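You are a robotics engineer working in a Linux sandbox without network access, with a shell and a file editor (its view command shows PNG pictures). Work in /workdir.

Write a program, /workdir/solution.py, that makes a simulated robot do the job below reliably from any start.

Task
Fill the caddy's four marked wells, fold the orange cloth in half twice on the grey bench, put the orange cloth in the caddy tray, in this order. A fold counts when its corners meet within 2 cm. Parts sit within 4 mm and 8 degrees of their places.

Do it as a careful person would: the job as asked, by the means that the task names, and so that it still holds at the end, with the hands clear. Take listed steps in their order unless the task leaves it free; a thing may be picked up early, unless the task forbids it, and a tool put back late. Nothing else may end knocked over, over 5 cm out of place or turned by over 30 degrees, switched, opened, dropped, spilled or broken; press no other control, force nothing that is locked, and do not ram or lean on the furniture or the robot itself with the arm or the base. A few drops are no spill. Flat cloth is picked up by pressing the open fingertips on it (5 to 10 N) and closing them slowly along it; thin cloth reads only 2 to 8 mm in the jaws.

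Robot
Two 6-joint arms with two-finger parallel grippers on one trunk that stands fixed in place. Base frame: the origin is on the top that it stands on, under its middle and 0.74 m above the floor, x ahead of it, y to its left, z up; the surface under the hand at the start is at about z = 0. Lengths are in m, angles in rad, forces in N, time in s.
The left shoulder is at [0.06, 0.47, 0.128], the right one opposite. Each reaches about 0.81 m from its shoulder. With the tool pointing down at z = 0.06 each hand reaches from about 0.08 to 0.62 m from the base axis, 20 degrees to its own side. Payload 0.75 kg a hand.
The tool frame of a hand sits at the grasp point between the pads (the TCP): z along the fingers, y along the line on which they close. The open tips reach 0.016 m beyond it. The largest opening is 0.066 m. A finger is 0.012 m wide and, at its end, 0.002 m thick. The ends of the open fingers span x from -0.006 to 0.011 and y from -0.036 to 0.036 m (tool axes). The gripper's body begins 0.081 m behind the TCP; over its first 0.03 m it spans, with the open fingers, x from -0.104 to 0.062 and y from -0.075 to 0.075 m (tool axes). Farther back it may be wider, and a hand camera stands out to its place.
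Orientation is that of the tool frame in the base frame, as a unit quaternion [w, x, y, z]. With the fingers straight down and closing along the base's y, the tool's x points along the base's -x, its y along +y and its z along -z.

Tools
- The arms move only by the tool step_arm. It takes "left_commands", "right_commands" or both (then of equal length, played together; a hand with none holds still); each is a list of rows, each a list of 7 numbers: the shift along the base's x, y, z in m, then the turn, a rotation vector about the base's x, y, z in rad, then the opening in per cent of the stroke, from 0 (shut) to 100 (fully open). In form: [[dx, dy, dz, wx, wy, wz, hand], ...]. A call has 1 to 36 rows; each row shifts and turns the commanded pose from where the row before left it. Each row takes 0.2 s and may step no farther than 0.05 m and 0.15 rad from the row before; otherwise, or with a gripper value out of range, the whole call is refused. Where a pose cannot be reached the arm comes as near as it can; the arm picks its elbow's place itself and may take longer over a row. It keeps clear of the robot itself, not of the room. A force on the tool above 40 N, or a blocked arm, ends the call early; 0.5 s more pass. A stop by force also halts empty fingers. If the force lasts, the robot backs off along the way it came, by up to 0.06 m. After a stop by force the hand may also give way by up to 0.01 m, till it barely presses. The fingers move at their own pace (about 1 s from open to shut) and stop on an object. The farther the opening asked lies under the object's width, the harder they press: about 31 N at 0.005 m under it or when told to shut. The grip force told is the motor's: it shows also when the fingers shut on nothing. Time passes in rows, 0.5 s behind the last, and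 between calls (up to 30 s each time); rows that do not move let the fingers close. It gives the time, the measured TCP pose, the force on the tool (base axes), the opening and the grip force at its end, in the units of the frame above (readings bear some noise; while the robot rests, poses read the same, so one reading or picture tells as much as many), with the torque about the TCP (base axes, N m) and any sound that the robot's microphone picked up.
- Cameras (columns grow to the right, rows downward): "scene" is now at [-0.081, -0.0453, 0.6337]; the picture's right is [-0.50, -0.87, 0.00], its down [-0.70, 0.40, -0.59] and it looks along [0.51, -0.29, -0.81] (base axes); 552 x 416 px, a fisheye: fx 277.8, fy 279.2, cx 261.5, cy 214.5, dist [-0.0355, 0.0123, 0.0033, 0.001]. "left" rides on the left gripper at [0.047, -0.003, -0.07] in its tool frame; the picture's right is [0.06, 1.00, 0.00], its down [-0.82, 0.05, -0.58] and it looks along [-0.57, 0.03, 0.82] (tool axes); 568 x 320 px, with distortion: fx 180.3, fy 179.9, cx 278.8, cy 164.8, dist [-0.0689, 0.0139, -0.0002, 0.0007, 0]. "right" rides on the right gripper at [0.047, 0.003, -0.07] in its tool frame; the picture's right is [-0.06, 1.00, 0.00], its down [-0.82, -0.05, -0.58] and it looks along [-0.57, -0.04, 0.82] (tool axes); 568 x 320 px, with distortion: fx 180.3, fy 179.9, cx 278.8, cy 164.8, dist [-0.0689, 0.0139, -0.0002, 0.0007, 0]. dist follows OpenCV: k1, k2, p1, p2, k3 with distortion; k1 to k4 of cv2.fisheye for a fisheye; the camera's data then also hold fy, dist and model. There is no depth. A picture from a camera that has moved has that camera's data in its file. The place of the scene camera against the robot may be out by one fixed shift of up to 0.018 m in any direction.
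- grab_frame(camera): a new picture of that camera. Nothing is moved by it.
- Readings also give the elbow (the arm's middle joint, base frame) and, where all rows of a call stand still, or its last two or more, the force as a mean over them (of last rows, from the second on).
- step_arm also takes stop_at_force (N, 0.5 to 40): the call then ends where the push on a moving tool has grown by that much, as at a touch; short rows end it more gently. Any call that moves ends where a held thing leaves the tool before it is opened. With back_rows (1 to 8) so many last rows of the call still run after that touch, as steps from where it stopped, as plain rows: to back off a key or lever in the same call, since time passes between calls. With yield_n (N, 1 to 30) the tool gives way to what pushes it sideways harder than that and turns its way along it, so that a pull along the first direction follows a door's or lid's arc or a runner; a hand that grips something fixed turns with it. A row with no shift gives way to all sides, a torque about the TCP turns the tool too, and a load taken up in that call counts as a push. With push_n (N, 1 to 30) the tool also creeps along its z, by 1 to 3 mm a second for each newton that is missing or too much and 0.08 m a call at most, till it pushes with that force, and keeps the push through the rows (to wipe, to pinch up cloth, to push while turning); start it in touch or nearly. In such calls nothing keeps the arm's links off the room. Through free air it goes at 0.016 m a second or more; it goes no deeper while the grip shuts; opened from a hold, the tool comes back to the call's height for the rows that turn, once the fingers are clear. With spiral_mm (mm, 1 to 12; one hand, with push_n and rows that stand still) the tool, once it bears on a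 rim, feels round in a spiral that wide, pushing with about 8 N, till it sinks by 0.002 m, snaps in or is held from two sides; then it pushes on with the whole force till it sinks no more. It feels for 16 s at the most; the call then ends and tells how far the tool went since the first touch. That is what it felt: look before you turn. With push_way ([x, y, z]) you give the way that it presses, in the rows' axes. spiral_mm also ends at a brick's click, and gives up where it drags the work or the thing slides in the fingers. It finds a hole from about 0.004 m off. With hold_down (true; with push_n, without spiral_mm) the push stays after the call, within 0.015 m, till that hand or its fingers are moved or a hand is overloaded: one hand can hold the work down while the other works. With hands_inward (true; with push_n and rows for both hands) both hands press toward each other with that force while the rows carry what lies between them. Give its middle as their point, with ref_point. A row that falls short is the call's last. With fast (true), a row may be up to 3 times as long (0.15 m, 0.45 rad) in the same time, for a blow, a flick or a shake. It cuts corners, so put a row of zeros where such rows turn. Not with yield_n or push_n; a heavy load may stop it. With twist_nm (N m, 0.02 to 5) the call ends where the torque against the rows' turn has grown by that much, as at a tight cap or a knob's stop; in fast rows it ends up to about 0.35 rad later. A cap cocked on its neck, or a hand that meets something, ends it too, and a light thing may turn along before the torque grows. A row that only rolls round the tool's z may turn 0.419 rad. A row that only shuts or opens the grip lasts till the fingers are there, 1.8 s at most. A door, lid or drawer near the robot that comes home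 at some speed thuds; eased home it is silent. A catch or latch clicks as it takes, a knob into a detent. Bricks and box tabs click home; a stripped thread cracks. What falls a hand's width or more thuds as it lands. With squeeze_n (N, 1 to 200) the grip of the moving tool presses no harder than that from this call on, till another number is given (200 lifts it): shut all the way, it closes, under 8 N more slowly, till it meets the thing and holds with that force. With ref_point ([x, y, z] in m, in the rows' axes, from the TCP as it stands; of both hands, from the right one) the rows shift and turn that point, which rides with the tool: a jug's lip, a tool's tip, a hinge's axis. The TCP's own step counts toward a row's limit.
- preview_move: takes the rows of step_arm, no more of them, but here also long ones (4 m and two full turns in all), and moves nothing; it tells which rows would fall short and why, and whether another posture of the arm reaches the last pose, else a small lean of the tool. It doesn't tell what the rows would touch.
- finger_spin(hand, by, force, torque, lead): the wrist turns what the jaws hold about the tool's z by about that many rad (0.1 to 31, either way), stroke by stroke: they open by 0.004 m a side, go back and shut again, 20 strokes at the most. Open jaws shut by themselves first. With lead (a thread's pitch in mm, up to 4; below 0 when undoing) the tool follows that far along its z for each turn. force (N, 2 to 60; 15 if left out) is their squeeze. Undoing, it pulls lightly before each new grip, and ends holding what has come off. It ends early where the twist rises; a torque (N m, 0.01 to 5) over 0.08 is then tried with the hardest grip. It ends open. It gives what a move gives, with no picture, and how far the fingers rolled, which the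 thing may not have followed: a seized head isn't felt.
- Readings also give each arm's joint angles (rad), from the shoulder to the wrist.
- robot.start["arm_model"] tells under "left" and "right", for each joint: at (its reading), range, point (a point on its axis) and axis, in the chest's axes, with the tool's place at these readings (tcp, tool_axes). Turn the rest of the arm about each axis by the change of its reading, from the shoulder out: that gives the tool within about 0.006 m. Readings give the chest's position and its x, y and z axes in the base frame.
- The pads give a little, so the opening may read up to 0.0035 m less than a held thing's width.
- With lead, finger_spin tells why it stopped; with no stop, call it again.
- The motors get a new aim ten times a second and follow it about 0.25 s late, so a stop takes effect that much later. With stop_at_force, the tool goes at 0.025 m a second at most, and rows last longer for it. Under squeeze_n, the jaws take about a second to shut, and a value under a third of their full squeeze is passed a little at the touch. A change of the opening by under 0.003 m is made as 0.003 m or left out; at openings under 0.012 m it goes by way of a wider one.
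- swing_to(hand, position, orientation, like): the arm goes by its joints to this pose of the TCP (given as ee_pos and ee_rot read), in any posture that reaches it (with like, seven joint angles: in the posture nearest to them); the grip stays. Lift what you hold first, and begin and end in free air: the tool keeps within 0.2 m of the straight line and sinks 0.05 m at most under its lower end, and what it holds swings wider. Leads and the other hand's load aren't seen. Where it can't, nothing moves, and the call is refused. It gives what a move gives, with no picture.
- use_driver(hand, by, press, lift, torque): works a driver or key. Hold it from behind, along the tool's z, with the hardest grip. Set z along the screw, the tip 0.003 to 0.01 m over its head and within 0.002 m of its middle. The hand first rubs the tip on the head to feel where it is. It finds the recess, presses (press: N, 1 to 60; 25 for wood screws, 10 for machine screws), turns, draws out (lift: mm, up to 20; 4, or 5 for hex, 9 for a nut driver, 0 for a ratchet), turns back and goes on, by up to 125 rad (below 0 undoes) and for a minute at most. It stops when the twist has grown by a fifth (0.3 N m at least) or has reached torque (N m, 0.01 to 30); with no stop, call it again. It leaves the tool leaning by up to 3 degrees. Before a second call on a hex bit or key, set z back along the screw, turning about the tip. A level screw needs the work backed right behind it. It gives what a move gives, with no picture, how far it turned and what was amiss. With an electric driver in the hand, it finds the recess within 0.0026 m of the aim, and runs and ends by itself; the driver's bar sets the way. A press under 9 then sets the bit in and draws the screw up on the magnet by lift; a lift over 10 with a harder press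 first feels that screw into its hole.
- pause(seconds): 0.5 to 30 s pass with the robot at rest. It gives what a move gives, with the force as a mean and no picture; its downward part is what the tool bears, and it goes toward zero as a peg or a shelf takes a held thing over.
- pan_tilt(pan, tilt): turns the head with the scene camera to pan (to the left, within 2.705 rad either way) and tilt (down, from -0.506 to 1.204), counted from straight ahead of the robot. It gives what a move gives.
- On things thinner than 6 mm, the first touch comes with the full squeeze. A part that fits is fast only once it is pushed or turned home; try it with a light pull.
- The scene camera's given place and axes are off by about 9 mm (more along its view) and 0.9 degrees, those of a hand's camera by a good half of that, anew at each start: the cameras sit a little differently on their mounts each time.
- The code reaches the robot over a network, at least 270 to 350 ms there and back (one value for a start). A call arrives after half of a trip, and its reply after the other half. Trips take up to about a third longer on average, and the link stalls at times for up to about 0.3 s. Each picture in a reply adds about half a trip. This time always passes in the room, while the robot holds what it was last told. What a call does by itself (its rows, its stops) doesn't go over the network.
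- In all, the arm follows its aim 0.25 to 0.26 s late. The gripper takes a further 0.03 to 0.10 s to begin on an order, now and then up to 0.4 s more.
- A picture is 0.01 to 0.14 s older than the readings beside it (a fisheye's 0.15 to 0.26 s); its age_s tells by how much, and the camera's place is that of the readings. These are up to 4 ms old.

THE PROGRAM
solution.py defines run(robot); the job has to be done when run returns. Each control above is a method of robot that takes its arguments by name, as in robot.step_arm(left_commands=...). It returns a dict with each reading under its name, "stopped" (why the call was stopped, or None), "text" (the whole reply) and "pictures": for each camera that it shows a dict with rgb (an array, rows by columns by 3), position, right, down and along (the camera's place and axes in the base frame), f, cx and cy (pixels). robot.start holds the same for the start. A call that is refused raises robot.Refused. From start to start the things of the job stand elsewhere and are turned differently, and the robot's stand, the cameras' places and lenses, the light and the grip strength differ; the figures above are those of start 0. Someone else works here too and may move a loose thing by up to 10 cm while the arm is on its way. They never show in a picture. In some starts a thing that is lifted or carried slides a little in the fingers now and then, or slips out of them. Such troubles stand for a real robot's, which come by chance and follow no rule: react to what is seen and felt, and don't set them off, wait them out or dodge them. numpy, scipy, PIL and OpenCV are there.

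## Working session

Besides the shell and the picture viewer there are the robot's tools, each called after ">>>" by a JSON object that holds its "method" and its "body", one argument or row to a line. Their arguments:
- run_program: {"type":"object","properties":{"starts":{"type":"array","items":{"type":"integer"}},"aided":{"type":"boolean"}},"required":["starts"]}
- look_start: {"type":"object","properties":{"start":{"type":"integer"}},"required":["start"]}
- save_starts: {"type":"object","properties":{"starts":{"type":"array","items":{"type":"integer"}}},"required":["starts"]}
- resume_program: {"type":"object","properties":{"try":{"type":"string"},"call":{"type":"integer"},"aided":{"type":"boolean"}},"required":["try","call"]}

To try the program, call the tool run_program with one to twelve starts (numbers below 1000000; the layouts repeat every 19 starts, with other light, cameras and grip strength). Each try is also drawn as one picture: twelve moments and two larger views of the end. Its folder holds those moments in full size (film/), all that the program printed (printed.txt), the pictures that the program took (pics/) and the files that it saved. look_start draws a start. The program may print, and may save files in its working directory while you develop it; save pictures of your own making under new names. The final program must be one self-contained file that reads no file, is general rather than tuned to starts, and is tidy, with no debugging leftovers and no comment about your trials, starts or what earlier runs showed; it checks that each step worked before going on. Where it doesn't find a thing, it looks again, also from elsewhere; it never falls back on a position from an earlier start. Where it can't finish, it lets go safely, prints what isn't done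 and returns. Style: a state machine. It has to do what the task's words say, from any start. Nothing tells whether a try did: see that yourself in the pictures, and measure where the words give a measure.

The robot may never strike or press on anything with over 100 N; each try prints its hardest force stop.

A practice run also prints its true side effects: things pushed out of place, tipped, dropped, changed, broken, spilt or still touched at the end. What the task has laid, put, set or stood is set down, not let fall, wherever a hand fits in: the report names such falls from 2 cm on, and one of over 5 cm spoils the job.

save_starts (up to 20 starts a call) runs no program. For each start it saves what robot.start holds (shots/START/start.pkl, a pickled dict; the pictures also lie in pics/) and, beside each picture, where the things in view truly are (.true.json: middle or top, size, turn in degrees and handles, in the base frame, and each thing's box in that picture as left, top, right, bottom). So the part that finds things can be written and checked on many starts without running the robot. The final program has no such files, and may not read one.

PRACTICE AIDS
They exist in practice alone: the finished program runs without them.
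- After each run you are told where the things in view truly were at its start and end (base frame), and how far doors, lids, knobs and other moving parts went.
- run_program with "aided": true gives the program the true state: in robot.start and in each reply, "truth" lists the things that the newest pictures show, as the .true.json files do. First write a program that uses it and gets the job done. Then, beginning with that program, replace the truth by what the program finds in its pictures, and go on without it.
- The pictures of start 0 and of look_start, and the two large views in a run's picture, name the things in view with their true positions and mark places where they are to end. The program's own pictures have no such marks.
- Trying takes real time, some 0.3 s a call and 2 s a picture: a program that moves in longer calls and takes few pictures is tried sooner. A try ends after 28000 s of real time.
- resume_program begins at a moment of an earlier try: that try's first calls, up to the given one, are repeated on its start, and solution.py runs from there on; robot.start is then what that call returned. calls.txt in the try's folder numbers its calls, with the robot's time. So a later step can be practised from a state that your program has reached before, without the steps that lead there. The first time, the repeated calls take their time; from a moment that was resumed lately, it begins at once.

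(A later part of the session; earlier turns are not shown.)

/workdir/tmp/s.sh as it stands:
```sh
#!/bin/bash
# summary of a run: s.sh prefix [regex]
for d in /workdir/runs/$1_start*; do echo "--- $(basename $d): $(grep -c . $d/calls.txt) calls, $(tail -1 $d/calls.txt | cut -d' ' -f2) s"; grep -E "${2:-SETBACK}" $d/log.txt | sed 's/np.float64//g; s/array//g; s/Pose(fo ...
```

>>> {"method": "run_program", "body": {
  "starts": [0,1,2,4,5,6,9,10,11,12,16,17],
  "aided": true
}}

```text
start 0: the program ran to its end; ended at 380 s after 198 calls; force stops 0; side effects: none; picture: runs/019_start0/film.png
truly, at the start (base frame, m): teal caddy middle [0.366, -0.29, 0.014], turned 100.0 degrees; small spray bottle middle [0.309, -0.127, 0.05], turned 103.0 degrees; lens brush middle [0.147, -0.05, 0.048], turned -56.0 degrees; swab tube middle [0.412, -0.039, 0.04], turned 85.0 degrees; air duster can middle [0.234, -0.057, 0.05], turned -129.0 degrees; orange cloth middle [0.376, 0.066, 0.02], its own corners [[0.321, 0.141, 0.009], [0.358, 0.075, 0.003], [0.33, 0.041, 0.01], [0.476, 0.121, 0.001]], 26% lying open; grey bench top [0.341, -0.125, 0.0], turned -90.0 degrees; caddy tray top [0.393, -0.285, 0.004], turned 100.0 degrees; grey panel meter middle [0.406, -0.46, 0.021], turned -90.0 degrees; white panel meter middle [0.326, -0.46, 0.021], turned -90.0 degrees; black panel meter middle [0.246, -0.46, 0.021], turned -90.0 degrees; red mushroom head middle [0.364, -0.538, 0.013], turned -90.0 degrees; black pointer knob middle [0.298, -0.538, 0.01], turned -90.0 degrees; yellow stop collar middle [0.441, -0.543, 0.005], turned -90.0 degrees; blue pointer knob middle [0.237, -0.538, 0.01], turned -90.0 degrees; yellow patch lead middle [0.326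, 0.334, 0.003]
truly, at the end (base frame, m): teal caddy middle [0.367, -0.29, 0.014], turned 100.0 degrees; small spray bottle middle [0.283, -0.379, 0.054], turned 115.0 degrees; lens brush middle [0.273, -0.332, 0.052], turned -58.0 degrees; swab tube middle [0.266, -0.287, 0.044], turned 43.0 degrees; air duster can middle [0.258, -0.234, 0.054], turned 166.0 degrees; orange cloth middle [0.327, 0.031, 0.002], its own corners [[0.468, 0.158, 0.002], [0.208, 0.166, 0.016], [0.183, -0.101, 0.002], [0.455, -0.112, 0.001]], 98% lying open; grey bench top [0.341, -0.125, 0.0], turned -90.0 degrees; caddy tray top [0.394, -0.285, 0.004], turned 100.0 degrees; black panel meter middle [0.246, -0.46, 0.021], turned -90.0 degrees; white panel meter middle [0.326, -0.46, 0.021], turned -90.0 degrees; purple network plug middle [0.217, 0.469, 0.007], turned 0.0 degrees; purple network plug middle [0.259, 0.469, 0.007], turned 0.0 degrees; green network plug middle [0.217, 0.551, 0.007], turned 180.0 degrees; green network plug middle [0.259, 0.551, 0.007], turned 180.0 degrees; blue pointer knob middle [0.237, -0.538, 0.01], turned -90.0 degrees; black pointer knob middle [0.298, -0.538, 0.01], turned -90.0 degrees

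start 1: the program ran to its end; ended at 350 s after 179 calls; force stops 0; side effects: none; picture: runs/019_start1/film.png
truly, at the start (base frame, m): teal caddy middle [0.331, -0.209, 0.014], turned -90.0 degrees; small spray bottle middle [0.506, -0.073, 0.05], turned 97.0 degrees; lens brush middle [0.165, 0.079, 0.048], turned -91.0 degrees; swab tube middle [0.363, 0.021, 0.04], turned -113.0 degrees; air duster can middle [0.18, -0.006, 0.05], turned 16.0 degrees; orange cloth middle [0.342, 0.165, 0.018], its own corners [[0.298, 0.245, 0.008], [0.333, 0.169, 0.001], [0.292, 0.124, 0.022], [0.395, 0.254, 0.001]], 27% lying open; grey bench top [0.341, -0.025, 0.0], turned -90.0 degrees; caddy tray top [0.303, -0.209, 0.004], turned -90.0 degrees; white panel meter middle [0.326, -0.36, 0.021], turned -90.0 degrees; black panel meter middle [0.246, -0.36, 0.021], turned -90.0 degrees; grey panel meter middle [0.406, -0.36, 0.021], turned -90.0 degrees; red mushroom head middle [0.364, -0.438, 0.013], turned -90.0 degrees; black pointer knob middle [0.298, -0.438, 0.01], turned -90.0 degrees; blue pointer knob middle [0.237, -0.438, 0.01], turned -90.0 degrees; yellow stop collar middle [0.441, -0.443, 0.005], turned -90.0 degrees; yellow patch lead middle [0.326, 0.434, 0.003]
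truly, at the end (base frame, m): teal caddy middle [0.331, -0.209, 0.014], turned -90.0 degrees; small spray bottle middle [0.431, -0.135, 0.054], turned 132.0 degrees; lens brush middle [0.429, -0.184, 0.052], turned -42.0 degrees; swab tube middle [0.43, -0.23, 0.044], turned -161.0 degrees; air duster can middle [0.429, -0.282, 0.054], turned 1.0 degrees; orange cloth middle [0.481, 0.141, 0.005], its own corners [[0.499, 0.323, 0.002], [0.393, 0.099, 0.011], [0.429, 0.085, 0.002], [0.661, 0.101, 0.001]], 71% lying open; grey bench top [0.341, -0.025, 0.0], turned -90.0 degrees; caddy tray top [0.303, -0.209, 0.004], turned -90.0 degrees; blue pointer knob middle [0.237, -0.438, 0.01], turned -90.0 degrees; black pointer knob middle [0.298, -0.438, 0.01], turned -90.0 degrees; black panel meter middle [0.246, -0.36, 0.021], turned -90.0 degrees; purple network plug middle [0.217, 0.569, 0.007], turned 0.0 degrees; red mushroom head middle [0.364, -0.438, 0.013], turned -90.0 degrees; purple network plug middle [0.259, 0.569, 0.007], turned 0.0 degrees; purple patch lead middle [0.238, 0.434, 0.003]; white panel meter middle [0.326, -0.36, 0.021], turned -90.0 degrees

start 2: the program ran to its end; ended at 425 s after 248 calls; force stops 0; side effects: none; picture: runs/019_start2/film.png
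truly, at the start (base frame, m): teal caddy middle [0.348, -0.215, 0.014], turned -91.0 degrees; small spray bottle middle [0.213, 0.121, 0.05], turned -128.0 degrees; lens brush middle [0.494, -0.028, 0.048], turned 159.0 degrees; swab tube middle [0.298, -0.034, 0.04], turned 46.0 degrees; air duster can middle [0.218, -0.021, 0.05], turned -30.0 degrees; orange cloth middle [0.363, 0.215, 0.019], its own corners [[0.291, 0.273, 0.012], [0.35, 0.22, 0.001], [0.323, 0.176, 0.025], [0.419, 0.305, 0.001]], 29% lying open; grey bench top [0.341, -0.025, 0.0], turned -90.0 degrees; caddy tray top [0.321, -0.214, 0.004], turned -91.0 degrees; white panel meter middle [0.326, -0.36, 0.021], turned -90.0 degrees; black panel meter middle [0.246, -0.36, 0.021], turned -90.0 degrees; grey panel meter middle [0.406, -0.36, 0.021], turned -90.0 degrees; yellow patch lead middle [0.325, 0.434, 0.003]; red mushroom head middle [0.364, -0.438, 0.013], turned -90.0 degrees; black pointer knob middle [0.298, -0.438, 0.01], turned -90.0 degrees; purple patch lead middle [0.237, 0.434, 0.003]; blue pointer knob middle [0.237, -0.438, 0.01], turned -90.0 degrees
truly, at the end (base frame, m): teal caddy middle [0.347, -0.216, 0.014], turned -91.0 degrees; small spray bottle middle [0.447, -0.142, 0.054], turned -133.0 degrees; lens brush middle [0.495, -0.029, 0.048], turned 154.0 degrees; swab tube middle [0.446, -0.238, 0.044], turned -31.0 degrees; air duster can middle [0.444, -0.29, 0.054], turned -42.0 degrees; orange cloth middle [0.363, 0.215, 0.019], its own corners [[0.291, 0.273, 0.012], [0.35, 0.22, 0.001], [0.323, 0.176, 0.025], [0.419, 0.305, 0.001]], 29% lying open; grey bench top [0.341, -0.025, 0.0], turned -90.0 degrees; caddy tray top [0.319, -0.215, 0.004], turned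 -91.0 degrees; blue pointer knob middle [0.237, -0.438, 0.01], turned -90.0 degrees; black pointer knob middle [0.298, -0.438, 0.01], turned -90.0 degrees; purple network plug middle [0.217, 0.57, 0.007], turned 0.0 degrees; purple patch lead middle [0.237, 0.434, 0.003]; purple network plug middle [0.259, 0.57, 0.007], turned 0.0 degrees; black panel meter middle [0.246, -0.36, 0.021], turned -90.0 degrees; red mushroom head middle [0.364, -0.438, 0.013], turned -90.0 degrees; yellow network plug middle [0.305, 0.57, 0.007], turned 0.0 degrees

start 4: the program ran to its end; ended at 388 s after 208 calls; force stops 0; side effects: none; picture: runs/019_start4/film.png
truly, at the start (base frame, m): teal caddy middle [0.451, -0.165, 0.014], turned -95.0 degrees; small spray bottle middle [0.354, 0.017, 0.05], turned -80.0 degrees; lens brush middle [0.122, 0.057, 0.048], turned -86.0 degrees; swab tube middle [0.27, -0.082, 0.04], turned 108.0 degrees; air duster can middle [0.193, -0.052, 0.05], turned -31.0 degrees; orange cloth middle [0.366, 0.173, 0.019], its own corners [[0.302, 0.259, 0.037], [0.348, 0.176, 0.001], [0.317, 0.125, 0.022], [0.415, 0.273, 0.001]], 30% lying open; grey bench top [0.341, -0.025, 0.0], turned -90.0 degrees; caddy tray top [0.423, -0.163, 0.004], turned -95.0 degrees; white panel meter middle [0.326, -0.36, 0.021], turned -90.0 degrees; black panel meter middle [0.246, -0.36, 0.021], turned -90.0 degrees; grey panel meter middle [0.406, -0.36, 0.021], turned -90.0 degrees; yellow patch lead middle [0.326, 0.434, 0.003]; red mushroom head middle [0.364, -0.438, 0.013], turned -90.0 degrees; black pointer knob middle [0.298, -0.438, 0.01], turned -90.0 degrees; purple patch lead middle [0.238, 0.434, 0.003]; blue pointer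 knob middle [0.237, -0.438, 0.01], turned -90.0 degrees
truly, at the end (base frame, m): teal caddy middle [0.449, -0.166, 0.014], turned -95.0 degrees; small spray bottle middle [0.553, -0.099, 0.054], turned -102.0 degrees; lens brush middle [0.55, -0.149, 0.052], turned -148.0 degrees; swab tube middle [0.546, -0.195, 0.044], turned 55.0 degrees; air duster can middle [0.542, -0.246, 0.054], turned -44.0 degrees; orange cloth middle [0.363, 0.107, 0.006], its own corners [[0.203, 0.181, 0.004], [0.346, 0.03, 0.001], [0.391, 0.003, 0.014], [0.429, 0.268, 0.024]], 61% lying open; grey bench top [0.341, -0.025, 0.0], turned -90.0 degrees; caddy tray top [0.422, -0.164, 0.004], turned -95.0 degrees; blue pointer knob middle [0.237, -0.438, 0.01], turned -90.0 degrees; black pointer knob middle [0.298, -0.438, 0.01], turned -90.0 degrees; purple network plug middle [0.217, 0.569, 0.007], turned 0.0 degrees; purple patch lead middle [0.238, 0.434, 0.003]; purple network plug middle [0.259, 0.569, 0.007], turned 0.0 degrees; black panel meter middle [0.246, -0.36, 0.021], turned -90.0 degrees; yellow network plug middle [0.305, 0.569, 0.007], turned 0.0 degrees; red mushroom head middle [0.364, -0.438, 0.013], turned -90.0 degrees

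start 5: the program ran to its end; ended at 421 s after 218 calls; force stops 0; side effects: none; picture: runs/019_start5/film.png
truly, at the start (base frame, m): teal caddy middle [0.449, -0.206, 0.014], turned -92.0 degrees; small spray bottle middle [0.387, -0.007, 0.05], turned 25.0 degrees; lens brush middle [0.494, -0.052, 0.048], turned 148.0 degrees; swab tube middle [0.448, 0.084, 0.04], turned 126.0 degrees; air duster can middle [0.182, -0.18, 0.05], turned -43.0 degrees; orange cloth middle [0.29, 0.153, 0.018], its own corners [[0.251, 0.25, 0.025], [0.272, 0.165, 0.001], [0.245, 0.1, 0.018], [0.325, 0.253, 0.001]], 28% lying open; grey bench top [0.341, -0.025, 0.0], turned -90.0 degrees; caddy tray top [0.422, -0.205, 0.004], turned -92.0 degrees; white panel meter middle [0.326, -0.36, 0.021], turned -90.0 degrees; black panel meter middle [0.246, -0.36, 0.021], turned -90.0 degrees; grey panel meter middle [0.406, -0.36, 0.021], turned -90.0 degrees; black pointer knob middle [0.298, -0.438, 0.01], turned -90.0 degrees; red mushroom head middle [0.364, -0.438, 0.013], turned -90.0 degrees; blue pointer knob middle [0.237, -0.438, 0.01], turned -90.0 degrees; yellow patch lead middle [0.325, 0.434, 0.003]; purple patch lead middle [0.237, 0.434, 0.003]
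truly, at the end (base frame, m): teal caddy middle [0.449, -0.206, 0.014], turned -92.0 degrees; small spray bottle middle [0.551, -0.135, 0.054], turned -7.0 degrees; lens brush middle [0.549, -0.185, 0.052], turned 156.0 degrees; swab tube middle [0.546, -0.23, 0.044], turned 106.0 degrees; air duster can middle [0.544, -0.282, 0.054], turned -56.0 degrees; orange cloth middle [0.308, 0.11, 0.003], its own corners [[0.161, 0.241, 0.004], [0.196, -0.034, 0.005], [0.451, -0.017, 0.021], [0.437, 0.244, 0.001]], 92% lying open; grey bench top [0.341, -0.025, 0.0], turned -90.0 degrees; caddy tray top [0.422, -0.205, 0.004], turned -92.0 degrees; blue pointer knob middle [0.237, -0.438, 0.01], turned -90.0 degrees; black pointer knob middle [0.298, -0.438, 0.01], turned -90.0 degrees; purple network plug middle [0.217, 0.57, 0.007], turned 0.0 degrees; purple patch lead middle [0.237, 0.434, 0.003]; purple network plug middle [0.259, 0.57, 0.007], turned 0.0 degrees; black panel meter middle [0.246, -0.36, 0.021], turned -90.0 degrees; yellow network plug middle [0.305, 0.57, 0.007], turned 0.0 degrees; red mushroom head middle [0.364, -0.438, 0.013], turned -90.0 degrees

start 6: the program ran to its end; ended at 367 s after 191 calls; force stops 0; side effects: none; picture: runs/019_start6/film.png
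truly, at the start (base frame, m): teal caddy middle [0.351, -0.202, 0.014], turned -87.0 degrees; small spray bottle middle [0.246, 0.113, 0.05], turned -42.0 degrees; lens brush middle [0.192, -0.036, 0.048], turned 141.0 degrees; swab tube middle [0.257, 0.042, 0.04], turned 126.0 degrees; air duster can middle [0.351, -0.013, 0.05], turned -143.0 degrees; orange cloth middle [0.371, 0.163, 0.02], its own corners [[0.313, 0.24, 0.009], [0.35, 0.162, 0.001], [0.325, 0.119, 0.01], [0.447, 0.228, 0.001]], 27% lying open; grey bench top [0.341, -0.025, 0.0], turned -90.0 degrees; caddy tray top [0.323, -0.204, 0.004], turned -87.0 degrees; grey panel meter middle [0.406, -0.36, 0.021], turned -90.0 degrees; white panel meter middle [0.326, -0.36, 0.021], turned -90.0 degrees; black panel meter middle [0.246, -0.36, 0.021], turned -90.0 degrees; red mushroom head middle [0.364, -0.438, 0.013], turned -90.0 degrees; black pointer knob middle [0.298, -0.438, 0.01], turned -90.0 degrees; yellow stop collar middle [0.441, -0.443, 0.005], turned -90.0 degrees; blue pointer knob middle [0.237, -0.438, 0.01], turned -90.0 degrees; yellow patch lead middle [0.326, 0.434, 0.003]
truly, at the end (base frame, m): teal caddy middle [0.351, -0.202, 0.014], turned -87.0 degrees; small spray bottle middle [0.445, -0.123, 0.054], turned -83.0 degrees; lens brush middle [0.448, -0.173, 0.052], turned 140.0 degrees; swab tube middle [0.451, -0.217, 0.044], turned 114.0 degrees; air duster can middle [0.453, -0.27, 0.054], turned -139.0 degrees; orange cloth middle [0.322, 0.112, 0.006], its own corners [[0.259, 0.244, 0.002], [0.186, -0.004, 0.018], [0.452, -0.007, 0.004], [0.448, 0.251, 0.005]], 81% lying open; grey bench top [0.341, -0.025, 0.0], turned -90.0 degrees; caddy tray top [0.323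, -0.204, 0.004], turned -87.0 degrees; purple network plug middle [0.217, 0.569, 0.007], turned 0.0 degrees; blue pointer knob middle [0.237, -0.438, 0.01], turned -90.0 degrees; purple network plug middle [0.259, 0.569, 0.007], turned 0.0 degrees; purple patch lead middle [0.238, 0.434, 0.003]; black pointer knob middle [0.298, -0.438, 0.01], turned -90.0 degrees; black panel meter middle [0.246, -0.36, 0.021], turned -90.0 degrees; yellow network plug middle [0.305, 0.569, 0.007], turned 0.0 degrees; white panel meter middle [0.326, -0.36, 0.021], turned -90.0 degrees

start 9: the program ran to its end; ended at 381 s after 192 calls; force stops 0; side effects: none; picture: runs/019_start9/film.png
truly, at the start (base frame, m): teal caddy middle [0.327, -0.187, 0.014], turned -86.0 degrees; small spray bottle middle [0.492, -0.134, 0.05], turned 58.0 degrees; lens brush middle [0.098, -0.083, 0.048], turned -86.0 degrees; swab tube middle [0.178, 0.065, 0.04], turned 120.0 degrees; air duster can middle [0.498, -0.023, 0.05], turned -6.0 degrees; orange cloth middle [0.371, 0.208, 0.02], its own corners [[0.322, 0.284, 0.006], [0.36, 0.205, 0.001], [0.314, 0.182, 0.006], [0.446, 0.281, 0.001]], 24% lying open; grey bench top [0.341, -0.025, 0.0], turned -90.0 degrees; caddy tray top [0.299, -0.188, 0.004], turned -86.0 degrees; white panel meter middle [0.326, -0.36, 0.021], turned -90.0 degrees; black panel meter middle [0.246, -0.36, 0.021], turned -90.0 degrees; grey panel meter middle [0.406, -0.36, 0.021], turned -90.0 degrees; red mushroom head middle [0.364, -0.438, 0.013], turned -90.0 degrees; black pointer knob middle [0.298, -0.438, 0.01], turned -90.0 degrees; blue pointer knob middle [0.237, -0.438, 0.01], turned -90.0 degrees; yellow stop collar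 middle [0.441, -0.443, 0.005], turned -90.0 degrees; yellow patch lead middle [0.326, 0.434, 0.003]
truly, at the end (base frame, m): teal caddy middle [0.327, -0.187, 0.014], turned -86.0 degrees; small spray bottle middle [0.42, -0.105, 0.054], turned 47.0 degrees; lens brush middle [0.422, -0.156, 0.052], turned -105.0 degrees; swab tube middle [0.427, -0.199, 0.044], turned 104.0 degrees; air duster can middle [0.431, -0.253, 0.054], turned 25.0 degrees; orange cloth middle [0.27, 0.12, 0.01], its own corners [[0.188, 0.282, 0.014], [0.276, 0.1, 0.001], [0.2, 0.054, 0.003], [0.416, 0.134, 0.001]], 45% lying open; grey bench top [0.341, -0.025, 0.0], turned -90.0 degrees; caddy tray top [0.299, -0.188, 0.004], turned -86.0 degrees; blue pointer knob middle [0.237, -0.438, 0.01], turned -90.0 degrees; purple network plug middle [0.217, 0.569, 0.007], turned 0.0 degrees; black pointer knob middle [0.298, -0.438, 0.01], turned -90.0 degrees; purple patch lead middle [0.238, 0.434, 0.003]; purple network plug middle [0.259, 0.569, 0.007], turned 0.0 degrees; black panel meter middle [0.246, -0.36, 0.021], turned -90.0 degrees; yellow network plug middle [0.305, 0.569, 0.007], turned 0.0 degrees; white panel meter middle [0.326, -0.36, 0.021], turned -90.0 degrees

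start 10: the program ran to its end; ended at 406 s after 205 calls; force stops 0; side effects: none; picture: runs/019_start10/film.png
truly, at the start (base frame, m): teal caddy middle [0.433, -0.151, 0.014], turned 77.0 degrees; small spray bottle middle [0.457, 0.091, 0.05], turned 85.0 degrees; lens brush middle [0.229, -0.024, 0.048], turned 118.0 degrees; swab tube middle [0.326, 0.013, 0.04], turned 76.0 degrees; air duster can middle [0.192, 0.044, 0.05], turned -169.0 degrees; orange cloth middle [0.395, 0.181, 0.017], its own corners [[0.3, 0.232, 0.005], [0.365, 0.179, 0.001], [0.414, 0.127, 0.039], [0.449, 0.285, 0.001]], 33% lying open; grey bench top [0.341, -0.025, 0.0], turned -90.0 degrees; caddy tray top [0.459, -0.157, 0.004], turned 77.0 degrees; white panel meter middle [0.326, -0.36, 0.021], turned -90.0 degrees; grey panel meter middle [0.406, -0.36, 0.021], turned -90.0 degrees; black panel meter middle [0.246, -0.36, 0.021], turned -90.0 degrees; red mushroom head middle [0.364, -0.438, 0.013], turned -90.0 degrees; black pointer knob middle [0.298, -0.438, 0.01], turned -90.0 degrees; blue pointer knob middle [0.237, -0.438, 0.01], turned -90.0 degrees; yellow stop collar middle [0.441, -0.443, 0.005], turned -90.0 degrees; yellow patch lead middle [0.325, 0.434, 0.003]
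truly, at the end (base frame, m): teal caddy middle [0.433, -0.151, 0.014], turned 77.0 degrees; small spray bottle middle [0.32, -0.2, 0.054], turned 60.0 degrees; lens brush middle [0.331, -0.153, 0.052], turned 102.0 degrees; swab tube middle [0.342, -0.107, 0.044], turned 125.0 degrees; air duster can middle [0.353, -0.056, 0.054], turned 170.0 degrees; orange cloth middle [0.334, 0.172, 0.002], its own corners [[0.195, 0.306, 0.001], [0.252, 0.079, 0.001], [0.468, 0.05, 0.001], [0.459, 0.309, 0.001]], 92% lying open; grey bench top [0.341, -0.025, 0.0], turned -90.0 degrees; caddy tray top [0.459, -0.157, 0.004], turned 77.0 degrees; purple network plug middle [0.217, 0.57, 0.007], turned 0.0 degrees; purple network plug middle [0.259, 0.57, 0.007], turned 0.0 degrees; blue pointer knob middle [0.237, -0.438, 0.01], turned -90.0 degrees; purple patch lead middle [0.236, 0.434, 0.003]; black pointer knob middle [0.298, -0.438, 0.01], turned -90.0 degrees; yellow network plug middle [0.305, 0.57, 0.007], turned 0.0 degrees; black panel meter middle [0.246, -0.36, 0.021], turned -90.0 degrees; red mushroom head middle [0.364, -0.438, 0.013], turned -90.0 degrees

start 11: the program ran to its end; ended at 429 s after 203 calls; force stops 0; side effects: none; picture: runs/019_start11/film.png
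truly, at the start (base frame, m): teal caddy middle [0.283, -0.191, 0.014], turned -82.0 degrees; small spray bottle middle [0.184, 0.095, 0.05], turned -57.0 degrees; lens brush middle [0.475, 0.086, 0.048], turned -14.0 degrees; swab tube middle [0.483, -0.113, 0.04], turned -50.0 degrees; air duster can middle [0.363, -0.024, 0.05], turned -63.0 degrees; orange cloth middle [0.363, 0.191, 0.02], its own corners [[0.298, 0.259, 0.015], [0.345, 0.192, 0.001], [0.309, 0.155, 0.001], [0.442, 0.245, 0.001]], 24% lying open; grey bench top [0.341, -0.025, 0.0], turned -90.0 degrees; caddy tray top [0.256, -0.195, 0.004], turned -82.0 degrees; white panel meter middle [0.326, -0.36, 0.021], turned -90.0 degrees; black panel meter middle [0.246, -0.36, 0.021], turned -90.0 degrees; grey panel meter middle [0.406, -0.36, 0.021], turned -90.0 degrees; black pointer knob middle [0.298, -0.438, 0.01], turned -90.0 degrees; red mushroom head middle [0.364, -0.438, 0.013], turned -90.0 degrees; yellow patch lead middle [0.325, 0.434, 0.003]; blue pointer knob middle [0.237, -0.438, 0.01], turned -90.0 degrees; purple patch lead middle [0.237, 0.434, 0.003]
truly, at the end (base frame, m): teal caddy middle [0.283, -0.191, 0.014], turned -82.0 degrees; small spray bottle middle [0.372, -0.104, 0.054], turned -97.0 degrees; lens brush middle [0.377, -0.153, 0.052], turned -42.0 degrees; swab tube middle [0.383, -0.198, 0.044], turned -73.0 degrees; air duster can middle [0.391, -0.249, 0.054], turned 10.0 degrees; orange cloth middle [0.297, 0.144, 0.004], its own corners [[0.161, 0.016, 0.009], [0.349, 0.06, 0.001], [0.436, 0.276, 0.001], [0.168, 0.26, 0.02]], 88% lying open; grey bench top [0.341, -0.025, 0.0], turned -90.0 degrees; caddy tray top [0.256, -0.195, 0.004], turned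 -82.0 degrees; blue pointer knob middle [0.237, -0.438, 0.01], turned -90.0 degrees; purple network plug middle [0.217, 0.57, 0.007], turned 0.0 degrees; black pointer knob middle [0.298, -0.438, 0.01], turned -90.0 degrees; purple network plug middle [0.259, 0.57, 0.007], turned 0.0 degrees; purple patch lead middle [0.237, 0.434, 0.003]; black panel meter middle [0.246, -0.36, 0.021], turned -90.0 degrees; yellow network plug middle [0.305, 0.57, 0.007], turned 0.0 degrees; red mushroom head middle [0.364, -0.438, 0.013], turned -90.0 degrees

start 12: the program ran to its end; ended at 328 s after 174 calls; force stops 0; side effects: none; picture: runs/019_start12/film.png
truly, at the start (base frame, m): teal caddy middle [0.333, -0.15, 0.014], turned -88.0 degrees; small spray bottle middle [0.425, 0.03, 0.05], turned 118.0 degrees; lens brush middle [0.367, 0.043, 0.048], turned 144.0 degrees; swab tube middle [0.267, 0.153, 0.04], turned 179.0 degrees; air duster can middle [0.295, 0.084, 0.05], turned 105.0 degrees; orange cloth middle [0.363, 0.211, 0.019], its own corners [[0.293, 0.271, 0.013], [0.349, 0.213, 0.001], [0.311, 0.169, 0.011], [0.437, 0.275, 0.003]], 24% lying open; grey bench top [0.341, 0.025, 0.0], turned -90.0 degrees; caddy tray top [0.305, -0.151, 0.004], turned -88.0 degrees; black panel meter middle [0.246, -0.31, 0.021], turned -90.0 degrees; white panel meter middle [0.326, -0.31, 0.021], turned -90.0 degrees; grey panel meter middle [0.406, -0.31, 0.021], turned -90.0 degrees; yellow patch lead middle [0.325, 0.484, 0.003]; purple patch lead middle [0.237, 0.484, 0.003]; black pointer knob middle [0.298, -0.388, 0.01], turned -90.0 degrees; blue pointer knob middle [0.237, -0.388, 0.01], turned -90.0 degrees; red mushroom head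 middle [0.364, -0.388, 0.013], turned -90.0 degrees
truly, at the end (base frame, m): teal caddy middle [0.333, -0.15, 0.014], turned -88.0 degrees; small spray bottle middle [0.429, -0.073, 0.054], turned 87.0 degrees; lens brush middle [0.43, -0.122, 0.052], turned 165.0 degrees; swab tube middle [0.432, -0.168, 0.044], turned 139.0 degrees; air duster can middle [0.433, -0.221, 0.054], turned 115.0 degrees; orange cloth middle [0.363, 0.211, 0.019], its own corners [[0.293, 0.271, 0.013], [0.349, 0.213, 0.001], [0.311, 0.169, 0.011], [0.437, 0.275, 0.003]], 24% lying open; grey bench top [0.341, 0.025, 0.0], turned -90.0 degrees; caddy tray top [0.305, -0.151, 0.004], turned -88.0 degrees; purple patch lead middle [0.237, 0.484, 0.003]; blue pointer knob middle [0.237, -0.388, 0.01], turned -90.0 degrees; black pointer knob middle [0.298, -0.388, 0.01], turned -90.0 degrees; yellow patch lead middle [0.325, 0.484, 0.003]; red mushroom head middle [0.364, -0.388, 0.013], turned -90.0 degrees; purple network plug middle [0.217, 0.62, 0.007], turned 0.0 degrees; purple network plug middle [0.259, 0.62, 0.007], turned 0.0 degrees; black panel meter middle [0.246, -0.31, 0.021], turned -90.0 degrees

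start 16: the program ran to its end; ended at 393 s after 206 calls; force stops 0; side effects: none; picture: runs/019_start16/film.png
truly, at the start (base frame, m): teal caddy middle [0.321, -0.179, 0.014], turned -85.0 degrees; small spray bottle middle [0.227, 0.073, 0.05], turned 87.0 degrees; lens brush middle [0.358, -0.008, 0.048], turned -159.0 degrees; swab tube middle [0.427, -0.011, 0.04], turned 175.0 degrees; air duster can middle [0.141, -0.033, 0.05], turned -3.0 degrees; orange cloth middle [0.388, 0.184, 0.019], its own corners [[0.3, 0.239, 0.022], [0.367, 0.189, 0.001], [0.359, 0.126, 0.012], [0.447, 0.275, 0.001]], 29% lying open; grey bench top [0.341, -0.025, 0.0], turned -90.0 degrees; caddy tray top [0.294, -0.181, 0.004], turned -85.0 degrees; grey panel meter middle [0.406, -0.36, 0.021], turned -90.0 degrees; white panel meter middle [0.326, -0.36, 0.021], turned -90.0 degrees; black panel meter middle [0.246, -0.36, 0.021], turned -90.0 degrees; red mushroom head middle [0.364, -0.438, 0.013], turned -90.0 degrees; black pointer knob middle [0.298, -0.438, 0.01], turned -90.0 degrees; yellow stop collar middle [0.441, -0.443, 0.005], turned -90.0 degrees; blue pointer knob middle [0.237, -0.438, 0.01], turned -90.0 degrees; yellow patch lead middle [0.326, 0.434, 0.003]
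truly, at the end (base frame, m): teal caddy middle [0.321, -0.179, 0.014], turned -85.0 degrees; small spray bottle middle [0.414, -0.097, 0.054], turned 37.0 degrees; lens brush middle [0.417, -0.147, 0.052], turned -126.0 degrees; swab tube middle [0.422, -0.191, 0.044], turned -129.0 degrees; air duster can middle [0.426, -0.243, 0.054], turned -17.0 degrees; orange cloth middle [0.364, 0.1, 0.007], its own corners [[0.195, 0.16, 0.001], [0.346, 0.045, 0.001], [0.389, 0.002, 0.001], [0.428, 0.261, 0.026]], 61% lying open; grey bench top [0.341, -0.025, 0.0], turned -90.0 degrees; caddy tray top [0.294, -0.181, 0.004], turned -85.0 degrees; purple network plug middle [0.217, 0.569, 0.007], turned 0.0 degrees; blue pointer knob middle [0.237, -0.438, 0.01], turned -90.0 degrees; purple network plug middle [0.259, 0.569, 0.007], turned 0.0 degrees; purple patch lead middle [0.238, 0.434, 0.003]; black pointer knob middle [0.298, -0.438, 0.01], turned -90.0 degrees; yellow network plug middle [0.305, 0.569, 0.007], turned 0.0 degrees; black panel meter middle [0.246, -0.36, 0.021], turned -90.0 degrees; red mushroom head middle [0.364, -0.438, 0.013], turned -90.0 degrees

start 17: the program ran to its end; ended at 443 s after 244 calls; force stops 0; side effects: none; picture: runs/019_start17/film.png
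truly, at the start (base frame, m): teal caddy middle [0.307, -0.144, 0.014], turned -79.0 degrees; small spray bottle middle [0.519, -0.038, 0.05], turned -24.0 degrees; lens brush middle [0.255, 0.113, 0.048], turned 115.0 degrees; swab tube middle [0.304, 0.053, 0.04], turned -46.0 degrees; air duster can middle [0.209, 0.048, 0.05], turned 170.0 degrees; orange cloth middle [0.393, 0.251, 0.02], its own corners [[0.309, 0.291, 0.01], [0.362, 0.243, 0.001], [0.367, 0.22, 0.011], [0.486, 0.321, 0.001]], 27% lying open; grey bench top [0.341, 0.025, 0.0], turned -90.0 degrees; caddy tray top [0.28, -0.149, 0.004], turned -79.0 degrees; white panel meter middle [0.326, -0.31, 0.021], turned -90.0 degrees; black panel meter middle [0.246, -0.31, 0.021], turned -90.0 degrees; grey panel meter middle [0.406, -0.31, 0.021], turned -90.0 degrees; red mushroom head middle [0.364, -0.388, 0.013], turned -90.0 degrees; black pointer knob middle [0.298, -0.388, 0.01], turned -90.0 degrees; yellow patch lead middle [0.326, 0.484, 0.003]; blue pointer knob middle [0.237, -0.388, 0.01], turned -90.0 degrees; purple patch lead middle [0.238, 0.484, 0.003]
truly, at the end (base frame, m): teal caddy middle [0.307, -0.144, 0.014], turned -79.0 degrees; small spray bottle middle [0.389, -0.051, 0.054], turned -27.0 degrees; lens brush middle [0.398, -0.1, 0.052], turned 88.0 degrees; swab tube middle [0.407, -0.146, 0.044], turned -55.0 degrees; air duster can middle [0.418, -0.195, 0.054], turned 170.0 degrees; orange cloth middle [0.393, 0.251, 0.02], its own corners [[0.309, 0.291, 0.01], [0.362, 0.243, 0.001], [0.367, 0.22, 0.011], [0.486, 0.321, 0.001]], 27% lying open; grey bench top [0.341, 0.025, 0.0], turned -90.0 degrees; caddy tray top [0.28, -0.149, 0.004], turned -79.0 degrees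; purple patch lead middle [0.238, 0.484, 0.003]; blue pointer knob middle [0.237, -0.388, 0.01], turned -90.0 degrees; black pointer knob middle [0.298, -0.388, 0.01], turned -90.0 degrees; purple network plug middle [0.217, 0.619, 0.007], turned 0.0 degrees; red mushroom head middle [0.364, -0.388, 0.013], turned -90.0 degrees; yellow patch lead middle [0.326, 0.484, 0.003]; purple network plug middle [0.259, 0.619, 0.007], turned 0.0 degrees; black panel meter middle [0.246, -0.31, 0.021], turned -90.0 degrees
```

```bash
cd /workdir; tmp/s.sh 019 "SETB|STATE survey_cloth|AREA|DRAG|HANG|PINCH" 60 | sed 's/== STATE survey_cloth/T/g; s/ air duster//g; s/ spray bottle//g'
```

```text
--- 019_start0: 198 calls, 379.3 s
#136 T 236.8 | #138 AREA 0.27 | #138 DRAG 1 [0.4693 0.1235 0. ] [0.64 0.03 0. ] | #149 PINCH left 0.0025 11.9 0.7 | #152 T 273.2 | #155 AREA 0.74 | #170 PINCH left 0.0025 3.9 0.2 | #170 PINCH right 0.0025 4.8 0.1 | #172 HANG 1.0 [(0.0025, 4.5), (0.0025, 4.9)] | #175 T 324.0 | #178 AREA 0.83 | #190 PINCH left 0.0025 13.6 0.6 | #190 PINCH right 0.0025 7.8 0.7 | #192 HANG -1.0 [(0.0025, 13.0), (0.0025, 7.4)] | #195 T 372.8 | #198 AREA 0.98 | 
--- 019_start1: 179 calls, 349.4 s
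#111 T 211.9 | #113 AREA 0.3 | #113 DRAG 0 [0.4878 0.1904 0. ] [0.64 0.105 0. ] | #126 T 242.4 | #129 AREA 0.75 | #129 DRAG 0 [0.3993 0.129 0. ] [0.13 0.105 0. ] | #143 T 275.8 | #146 AREA 0.77 | #157 PINCH left 0.0027 4.1 0.1 | #157 PINCH right 0.0036 6.6 0.3 | #158 SETBACK stopped in row 6 (right hand): the held thing l | #160 T 312.2 | #163 AREA 0.71 | #163 DRAG 0 [0.4682 0.2208 0. ] [0.64 0.105 0. ] | #176 T 343.3 | #179 AREA 0.73 | 
--- 019_start10: 205 calls, 405.7 s
#135 T 250.1 | #137 AREA 0.38 | #137 DRAG 0 [0.4447 0.301 0. ] [0.64 0.17 0. ] | #150 T 279.1 | #153 AREA 0.61 | #153 DRAG 0 [0.3771 0.1559 0. ] [0.13 0.17 0. ] | #166 T 313.5 | #169 AREA 0.74 | #169 DRAG 0 [0.4187 0.1476 0. ] [0.64 0.17 0. ] | #182 T 346.5 | #185 AREA 0.97 | #197 PINCH left 0.003 14.4 0.6 | #197 PINCH right 0.0027 5.6 0.9 | #199 HANG -1.0 [(0.003, 13.4), (0.0024, 5.4)] | #202 T 398.8 | #205 AREA 0.93 | 
--- 019_start11: 203 calls, 428.2 s
#137 T 259.9 | #139 AREA 0.29 | #139 DRAG 1 [0.3659 0.1083 0. ] [0.13 0.14 0. ] | #148 PINCH left 0.0032 8.9 0.3 | #151 T 296.5 | #154 AREA 0.29 | #154 DRAG 1 [0.346 0.2015 0. ] [0.64 0.14 0. ] | #163 PINCH left 0.0016 30.3 0.1 | #166 T 335.5 | #169 AREA 0.5 | #169 DRAG 1 [0.4396 0.0063 0. ] [0.13 0.14 0. ] | #177 PINCH left 0.003 5.1 0.6 | #180 T 372.1 | #183 AREA 0.66 | #195 PINCH left 0.0032 9.5 0.5 | #195 PINCH right 0.0032 4.5 0.1 | #197 HANG 1.0 [(0.0032, 8.9), (0.003, 4.2)] | #200 T 422.1 | #203 AREA 0.96 | 
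--- 019_start12: 174 calls, 327.9 s
#144 T 268.4 | #146 AREA 0.29 | #146 DRAG 0 [0.5254 0.2656 0. ] [0.64 0.19 0. ] | #148 SETBACK the cloth's corner is not where it was | #150 T 280.7 | #153 AREA 0.29 | #153 DRAG 0 [0.5254 0.2656 0. ] [0.64 0.19 0. ] | #155 SETBACK the cloth's corner is not where it was | #157 T 294.9 | #160 AREA 0.29 | #160 DRAG 0 [0.5252 0.2655 0. ] [0.64 0.19 0. ] | #162 SETBACK the cloth's corner is not where it was | #164 T 309.2 | #167 AREA 0.29 | #167 DRAG 0 [0.5254 0.2656 0. ] [0.64 0.19 0. ] | #169 SETBACK the cloth's corner is not where it was | #171 T 322.8 | #174 AREA 0.29 | 
--- 019_start16: 206 calls, 392.5 s
#131 T 249.2 | #133 AREA 0.29 | #133 DRAG 0 [0.4337 0.0919 0. ] [0.13 0.13 0. ] | #146 T 279.3 | #149 AREA 0.34 | #149 DRAG 0 [0.3471 0.1636 0. ] [0.64 0.13 0. ] | #163 T 311.5 | #166 AREA 0.62 | #166 DRAG 0 [0.3603 0.1837 0. ] [0.13 0.13 0. ] | #180 T 342.2 | #183 AREA 0.62 | #198 PINCH left 0.0015 21.0 0.2 | #198 PINCH right 0.0038 21.0 0.1 | #200 HANG -1.0 [(0.0015, 21.1), (0.0038, 21.6)] | #203 T 385.2 | #206 AREA 0.63 | 
--- 019_start17: 244 calls, 443.1 s
#214 T 380.1 | #216 AREA 0.3 | #216 DRAG 1 [0.3609 0.3507 0. ] [0.13 0.19 0. ] | #218 SETBACK the cloth's corner is not where it was | #220 T 392.6 | #223 AREA 0.3 | #223 DRAG 1 [0.3613 0.351 0. ] [0.13 0.19 0. ] | #225 SETBACK the cloth's corner is not where it was | #227 T 407.5 | #230 AREA 0.3 | #230 DRAG 1 [0.361 0.3511 0. ] [0.13 0.19 0. ] | #232 SETBACK the cloth's corner is not where it was | #234 T 422.6 | #237 AREA 0.3 | #237 DRAG 1 [0.3613 0.351 0. ] [0.13 0.19 0. ] | #239 SETBACK the cloth's corner is not where it was | #241 T 437.1 | #244 AREA 0.3 | 
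--- 019_start2: 248 calls, 424.4 s
#186 SETBACK the lens brush does not go into its well | 
--- 019_start4: 208 calls, 387.8 s
#132 T 225.3 | #134 AREA 0.31 | #134 DRAG 0 [0.3454 0.2725 0. ] [0.13 0.135 0. ] | #148 T 258.9 | #151 AREA 0.44 | #151 DRAG 0 [0.3247 0.2878 0. ] [0.64 0.135 0. ] | #165 T 292.8 | #168 AREA 0.62 | #179 PINCH left 0.0029 31.0 0.3 | #179 PINCH right 0.0036 13.3 1.1 | #181 HANG 1.0 [(0.0027, 31.0), (0.0036, 12.7)] | #184 T 339.6 | #187 AREA 0.45 | #200 PINCH left 0.0022 31.0 0.2 | #200 PINCH right 0.0021 30.8 0.0 | #202 HANG -1.0 [(0.0021, 30.9), (0.002, 31.1)] | #205 T 380.7 | #208 AREA 0.65 | 
--- 019_start5: 218 calls, 421.2 s
#141 T 262.2 | #143 AREA 0.29 | #143 DRAG 0 [0.3287 0.2642 0. ] [0.64 0.12 0. ] | #157 T 292.2 | #160 AREA 0.81 | #160 DRAG 0 [0.3018 0.1907 0. ] [0.13 0.12 0. ] | #174 T 324.2 | #177 AREA 0.89 | #189 PINCH left 0.002 33.1 0.7 | #189 PINCH right 0.0023 32.9 1.9 | #191 HANG 1.0 [(0.002, 32.9), (0.002, 32.6)] | #194 T 369.4 | #197 AREA 0.97 | #210 PINCH left 0.0009 33.0 0.5 | #210 PINCH right 0.0023 33.3 0.6 | #212 HANG -1.0 [(0.0009, 33.7), (0.002, 33.6)] | #215 T 413.9 | #218 AREA 0.93 | 
--- 019_start6: 191 calls, 366.3 s
#116 T 214.3 | #118 AREA 0.27 | #118 DRAG 0 [0.4976 0.1679 0. ] [0.64 0.125 0. ] | #131 T 241.2 | #134 AREA 0.51 | #134 DRAG 0 [0.3531 0.1771 0. ] [0.13 0.125 0. ] | #147 T 271.2 | #150 AREA 0.75 | #163 PINCH left 0.0023 33.0 0.1 | #163 PINCH right 0.0038 6.1 1.0 | #165 HANG 1.0 [(0.0023, 33.3), (0.0016, 33.2)] | #168 T 317.1 | #171 AREA 0.93 | #183 PINCH left 0.0013 32.7 0.5 | #183 PINCH right 0.0023 32.8 2.0 | #185 HANG -1.0 [(0.0013, 32.8), (0.0023, 32.8)] | #188 T 360.2 | #191 AREA 0.78 | 
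--- 019_start9: 192 calls, 381.0 s
#122 T 218.9 | #124 AREA 0.26 | #124 DRAG 1 [0.4959 0.2386 0. ] [0.64 0.145 0. ] | #134 PINCH left 0.001 1.2 0.0 | #136 T 249.9 | #139 AREA 0.26 | #139 DRAG 1 [0.338 0.1384 0. ] [0.13 0.145 0. ] | #149 PINCH left 0.0037 5.2 0.5 | #152 T 286.7 | #155 AREA 0.26 | #155 DRAG 1 [0.3177 0.13 0. ] [0.64 0.145 0. ] | #166 PINCH left 0.002 25.7 0.3 | #169 T 329.6 | #172 AREA 0.59 | #184 PINCH left 0.002 22.9 0.4 | #184 PINCH right 0.0053 4.1 1.1 | #186 HANG 1.0 [(0.002, 22.4), (0.0053, 4.0)] | #189 T 375.1 | #192 AREA 0.44 | 
```

```bash
cd /workdir; ls; wc -l dev/*.py; cat dev/build.sh; cat tmp/m.sh tmp/s.sh tmp/l.sh tmp/ed.py tmp/ld.py
```

```text
dev
pics
runs
shots
solution.py
start0
tmp
   28 dev/e1.py
   33 dev/e2.py
  116 dev/lib0.py
  225 dev/p1_base.py
  338 dev/p2_vision.py
  205 dev/p3_arms.py
   68 dev/p4_parts.py
   85 dev/p5_cloth.py
   37 dev/p7_dbg.py
  417 dev/p8_job.py
  202 dev/p9_fold.py
   15 dev/x_drop.py
   63 dev/x_pinch.py
 1832 total
#!/bin/bash
# build.sh [final]
cd /workdir
if [ "$1" = final ]; then for f in dev/p[1-9]_*.py; do case $f in *dbg*) continue;; esac; grep -v '  #D$' $f; [ $f != dev/p8_job.py ] && echo; done > solution.py
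else for f in dev/p[1-9]_*.py $1; do cat $f; echo; done > solution.py; fi
python -c "import solution" && wc -l solution.py
#!/bin/bash
# m.sh "run glob" letters cols scale [first] [count]
cd /workdir; L=""; for d in runs/$1; do L="$L $(ls $d/[$2]0*.jpg | sort -t/ -k3.2 | tail -n +${5:-1} | head -${6:-40})"; done; python tmp/mont.py tmp/a.png $3 $4 $L
#!/bin/bash
# summary of a run: s.sh prefix [regex]
for d in /workdir/runs/$1_start*; do echo "--- $(basename $d): $(grep -c . $d/calls.txt) calls, $(tail -1 $d/calls.txt | cut -d' ' -f2) s"; grep -E "${2:-SETBACK}" $d/log.txt | sed 's/np.float64//g; s/array//g; s/Pose(foot=//; s/, axis=/ /' | tr -s ' ' | cut -c1-${3:-110} | awk '{printf "%s | ", $0} END {print ""}'; grep -A8 Traceback $d/printed.txt | tail -5; done
#!/bin/bash
cd /workdir; for d in runs/$1; do echo "--- $d"; grep -E "${2:-SETBACK|PINCH|STATE}" $d/log.txt | sed 's/np.float64//g; s/array//g' | tr -s ' ' | cut -c1-${3:-150}; grep -A12 Traceback $d/printed.txt | tail -6; done
class F:
    def __init__(s,n): s.f='/workdir/dev/'+[x for x in __import__('os').listdir('/workdir/dev') if x.startswith(n) and x.endswith('.py')][0]; s.s=open(s.f).read()
    def rep(s,a,b):
        assert s.s.count(a)==1,(a,s.s.count(a)); s.s=s.s.replace(a,b); open(s.f,'w').write(s.s); return s
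    def between(s,a,b,new):
        assert s.s.count(a)==1,(a,s.s.count(a)); i=s.s.index(a); j=s.s.index(b,i+1) if b else len(s.s); s.s=s.s[:i]+new+s.s[j:]; open(s.f,'w').write(s.s); return s
import sys,glob,pickle,json,time; sys.path.insert(0,'/workdir/tmp')
from mont import mont
for f in sorted(glob.glob('/workdir/dev/p[1-9]*.py')): exec(compile(open(f).read(),f,'exec'))
np.set_printoptions(precision=4,suppress=True,linewidth=200)
NAMES=['small spray bottle','lens brush','swab tube','air duster can']
def q2m(q): return Rotation.from_quat([*q[1:],q[0]]).as_matrix()
def frames(run):
    last=None
    for d in pickle.load(open(run+'/data.pkl','rb')):
        if 'left_ee_pos' in d['r']: last=d['r']
        if d['name']=='grab_frame':
            c=d['k']['camera']; yield c,d['r']['pictures'][c],last,d
def bgr(v): return np.ascontiguousarray(np.uint8(np.clip(v.rgb*170,0,255))[...,::-1])
def dots(im,px,c=(0,0,255),k=1):
    for p in px: cv2.circle(im,(int((p[0]+.5)*k),int((p[1]+.5)*k)),0 if k<2 else 1,c,-1)
```

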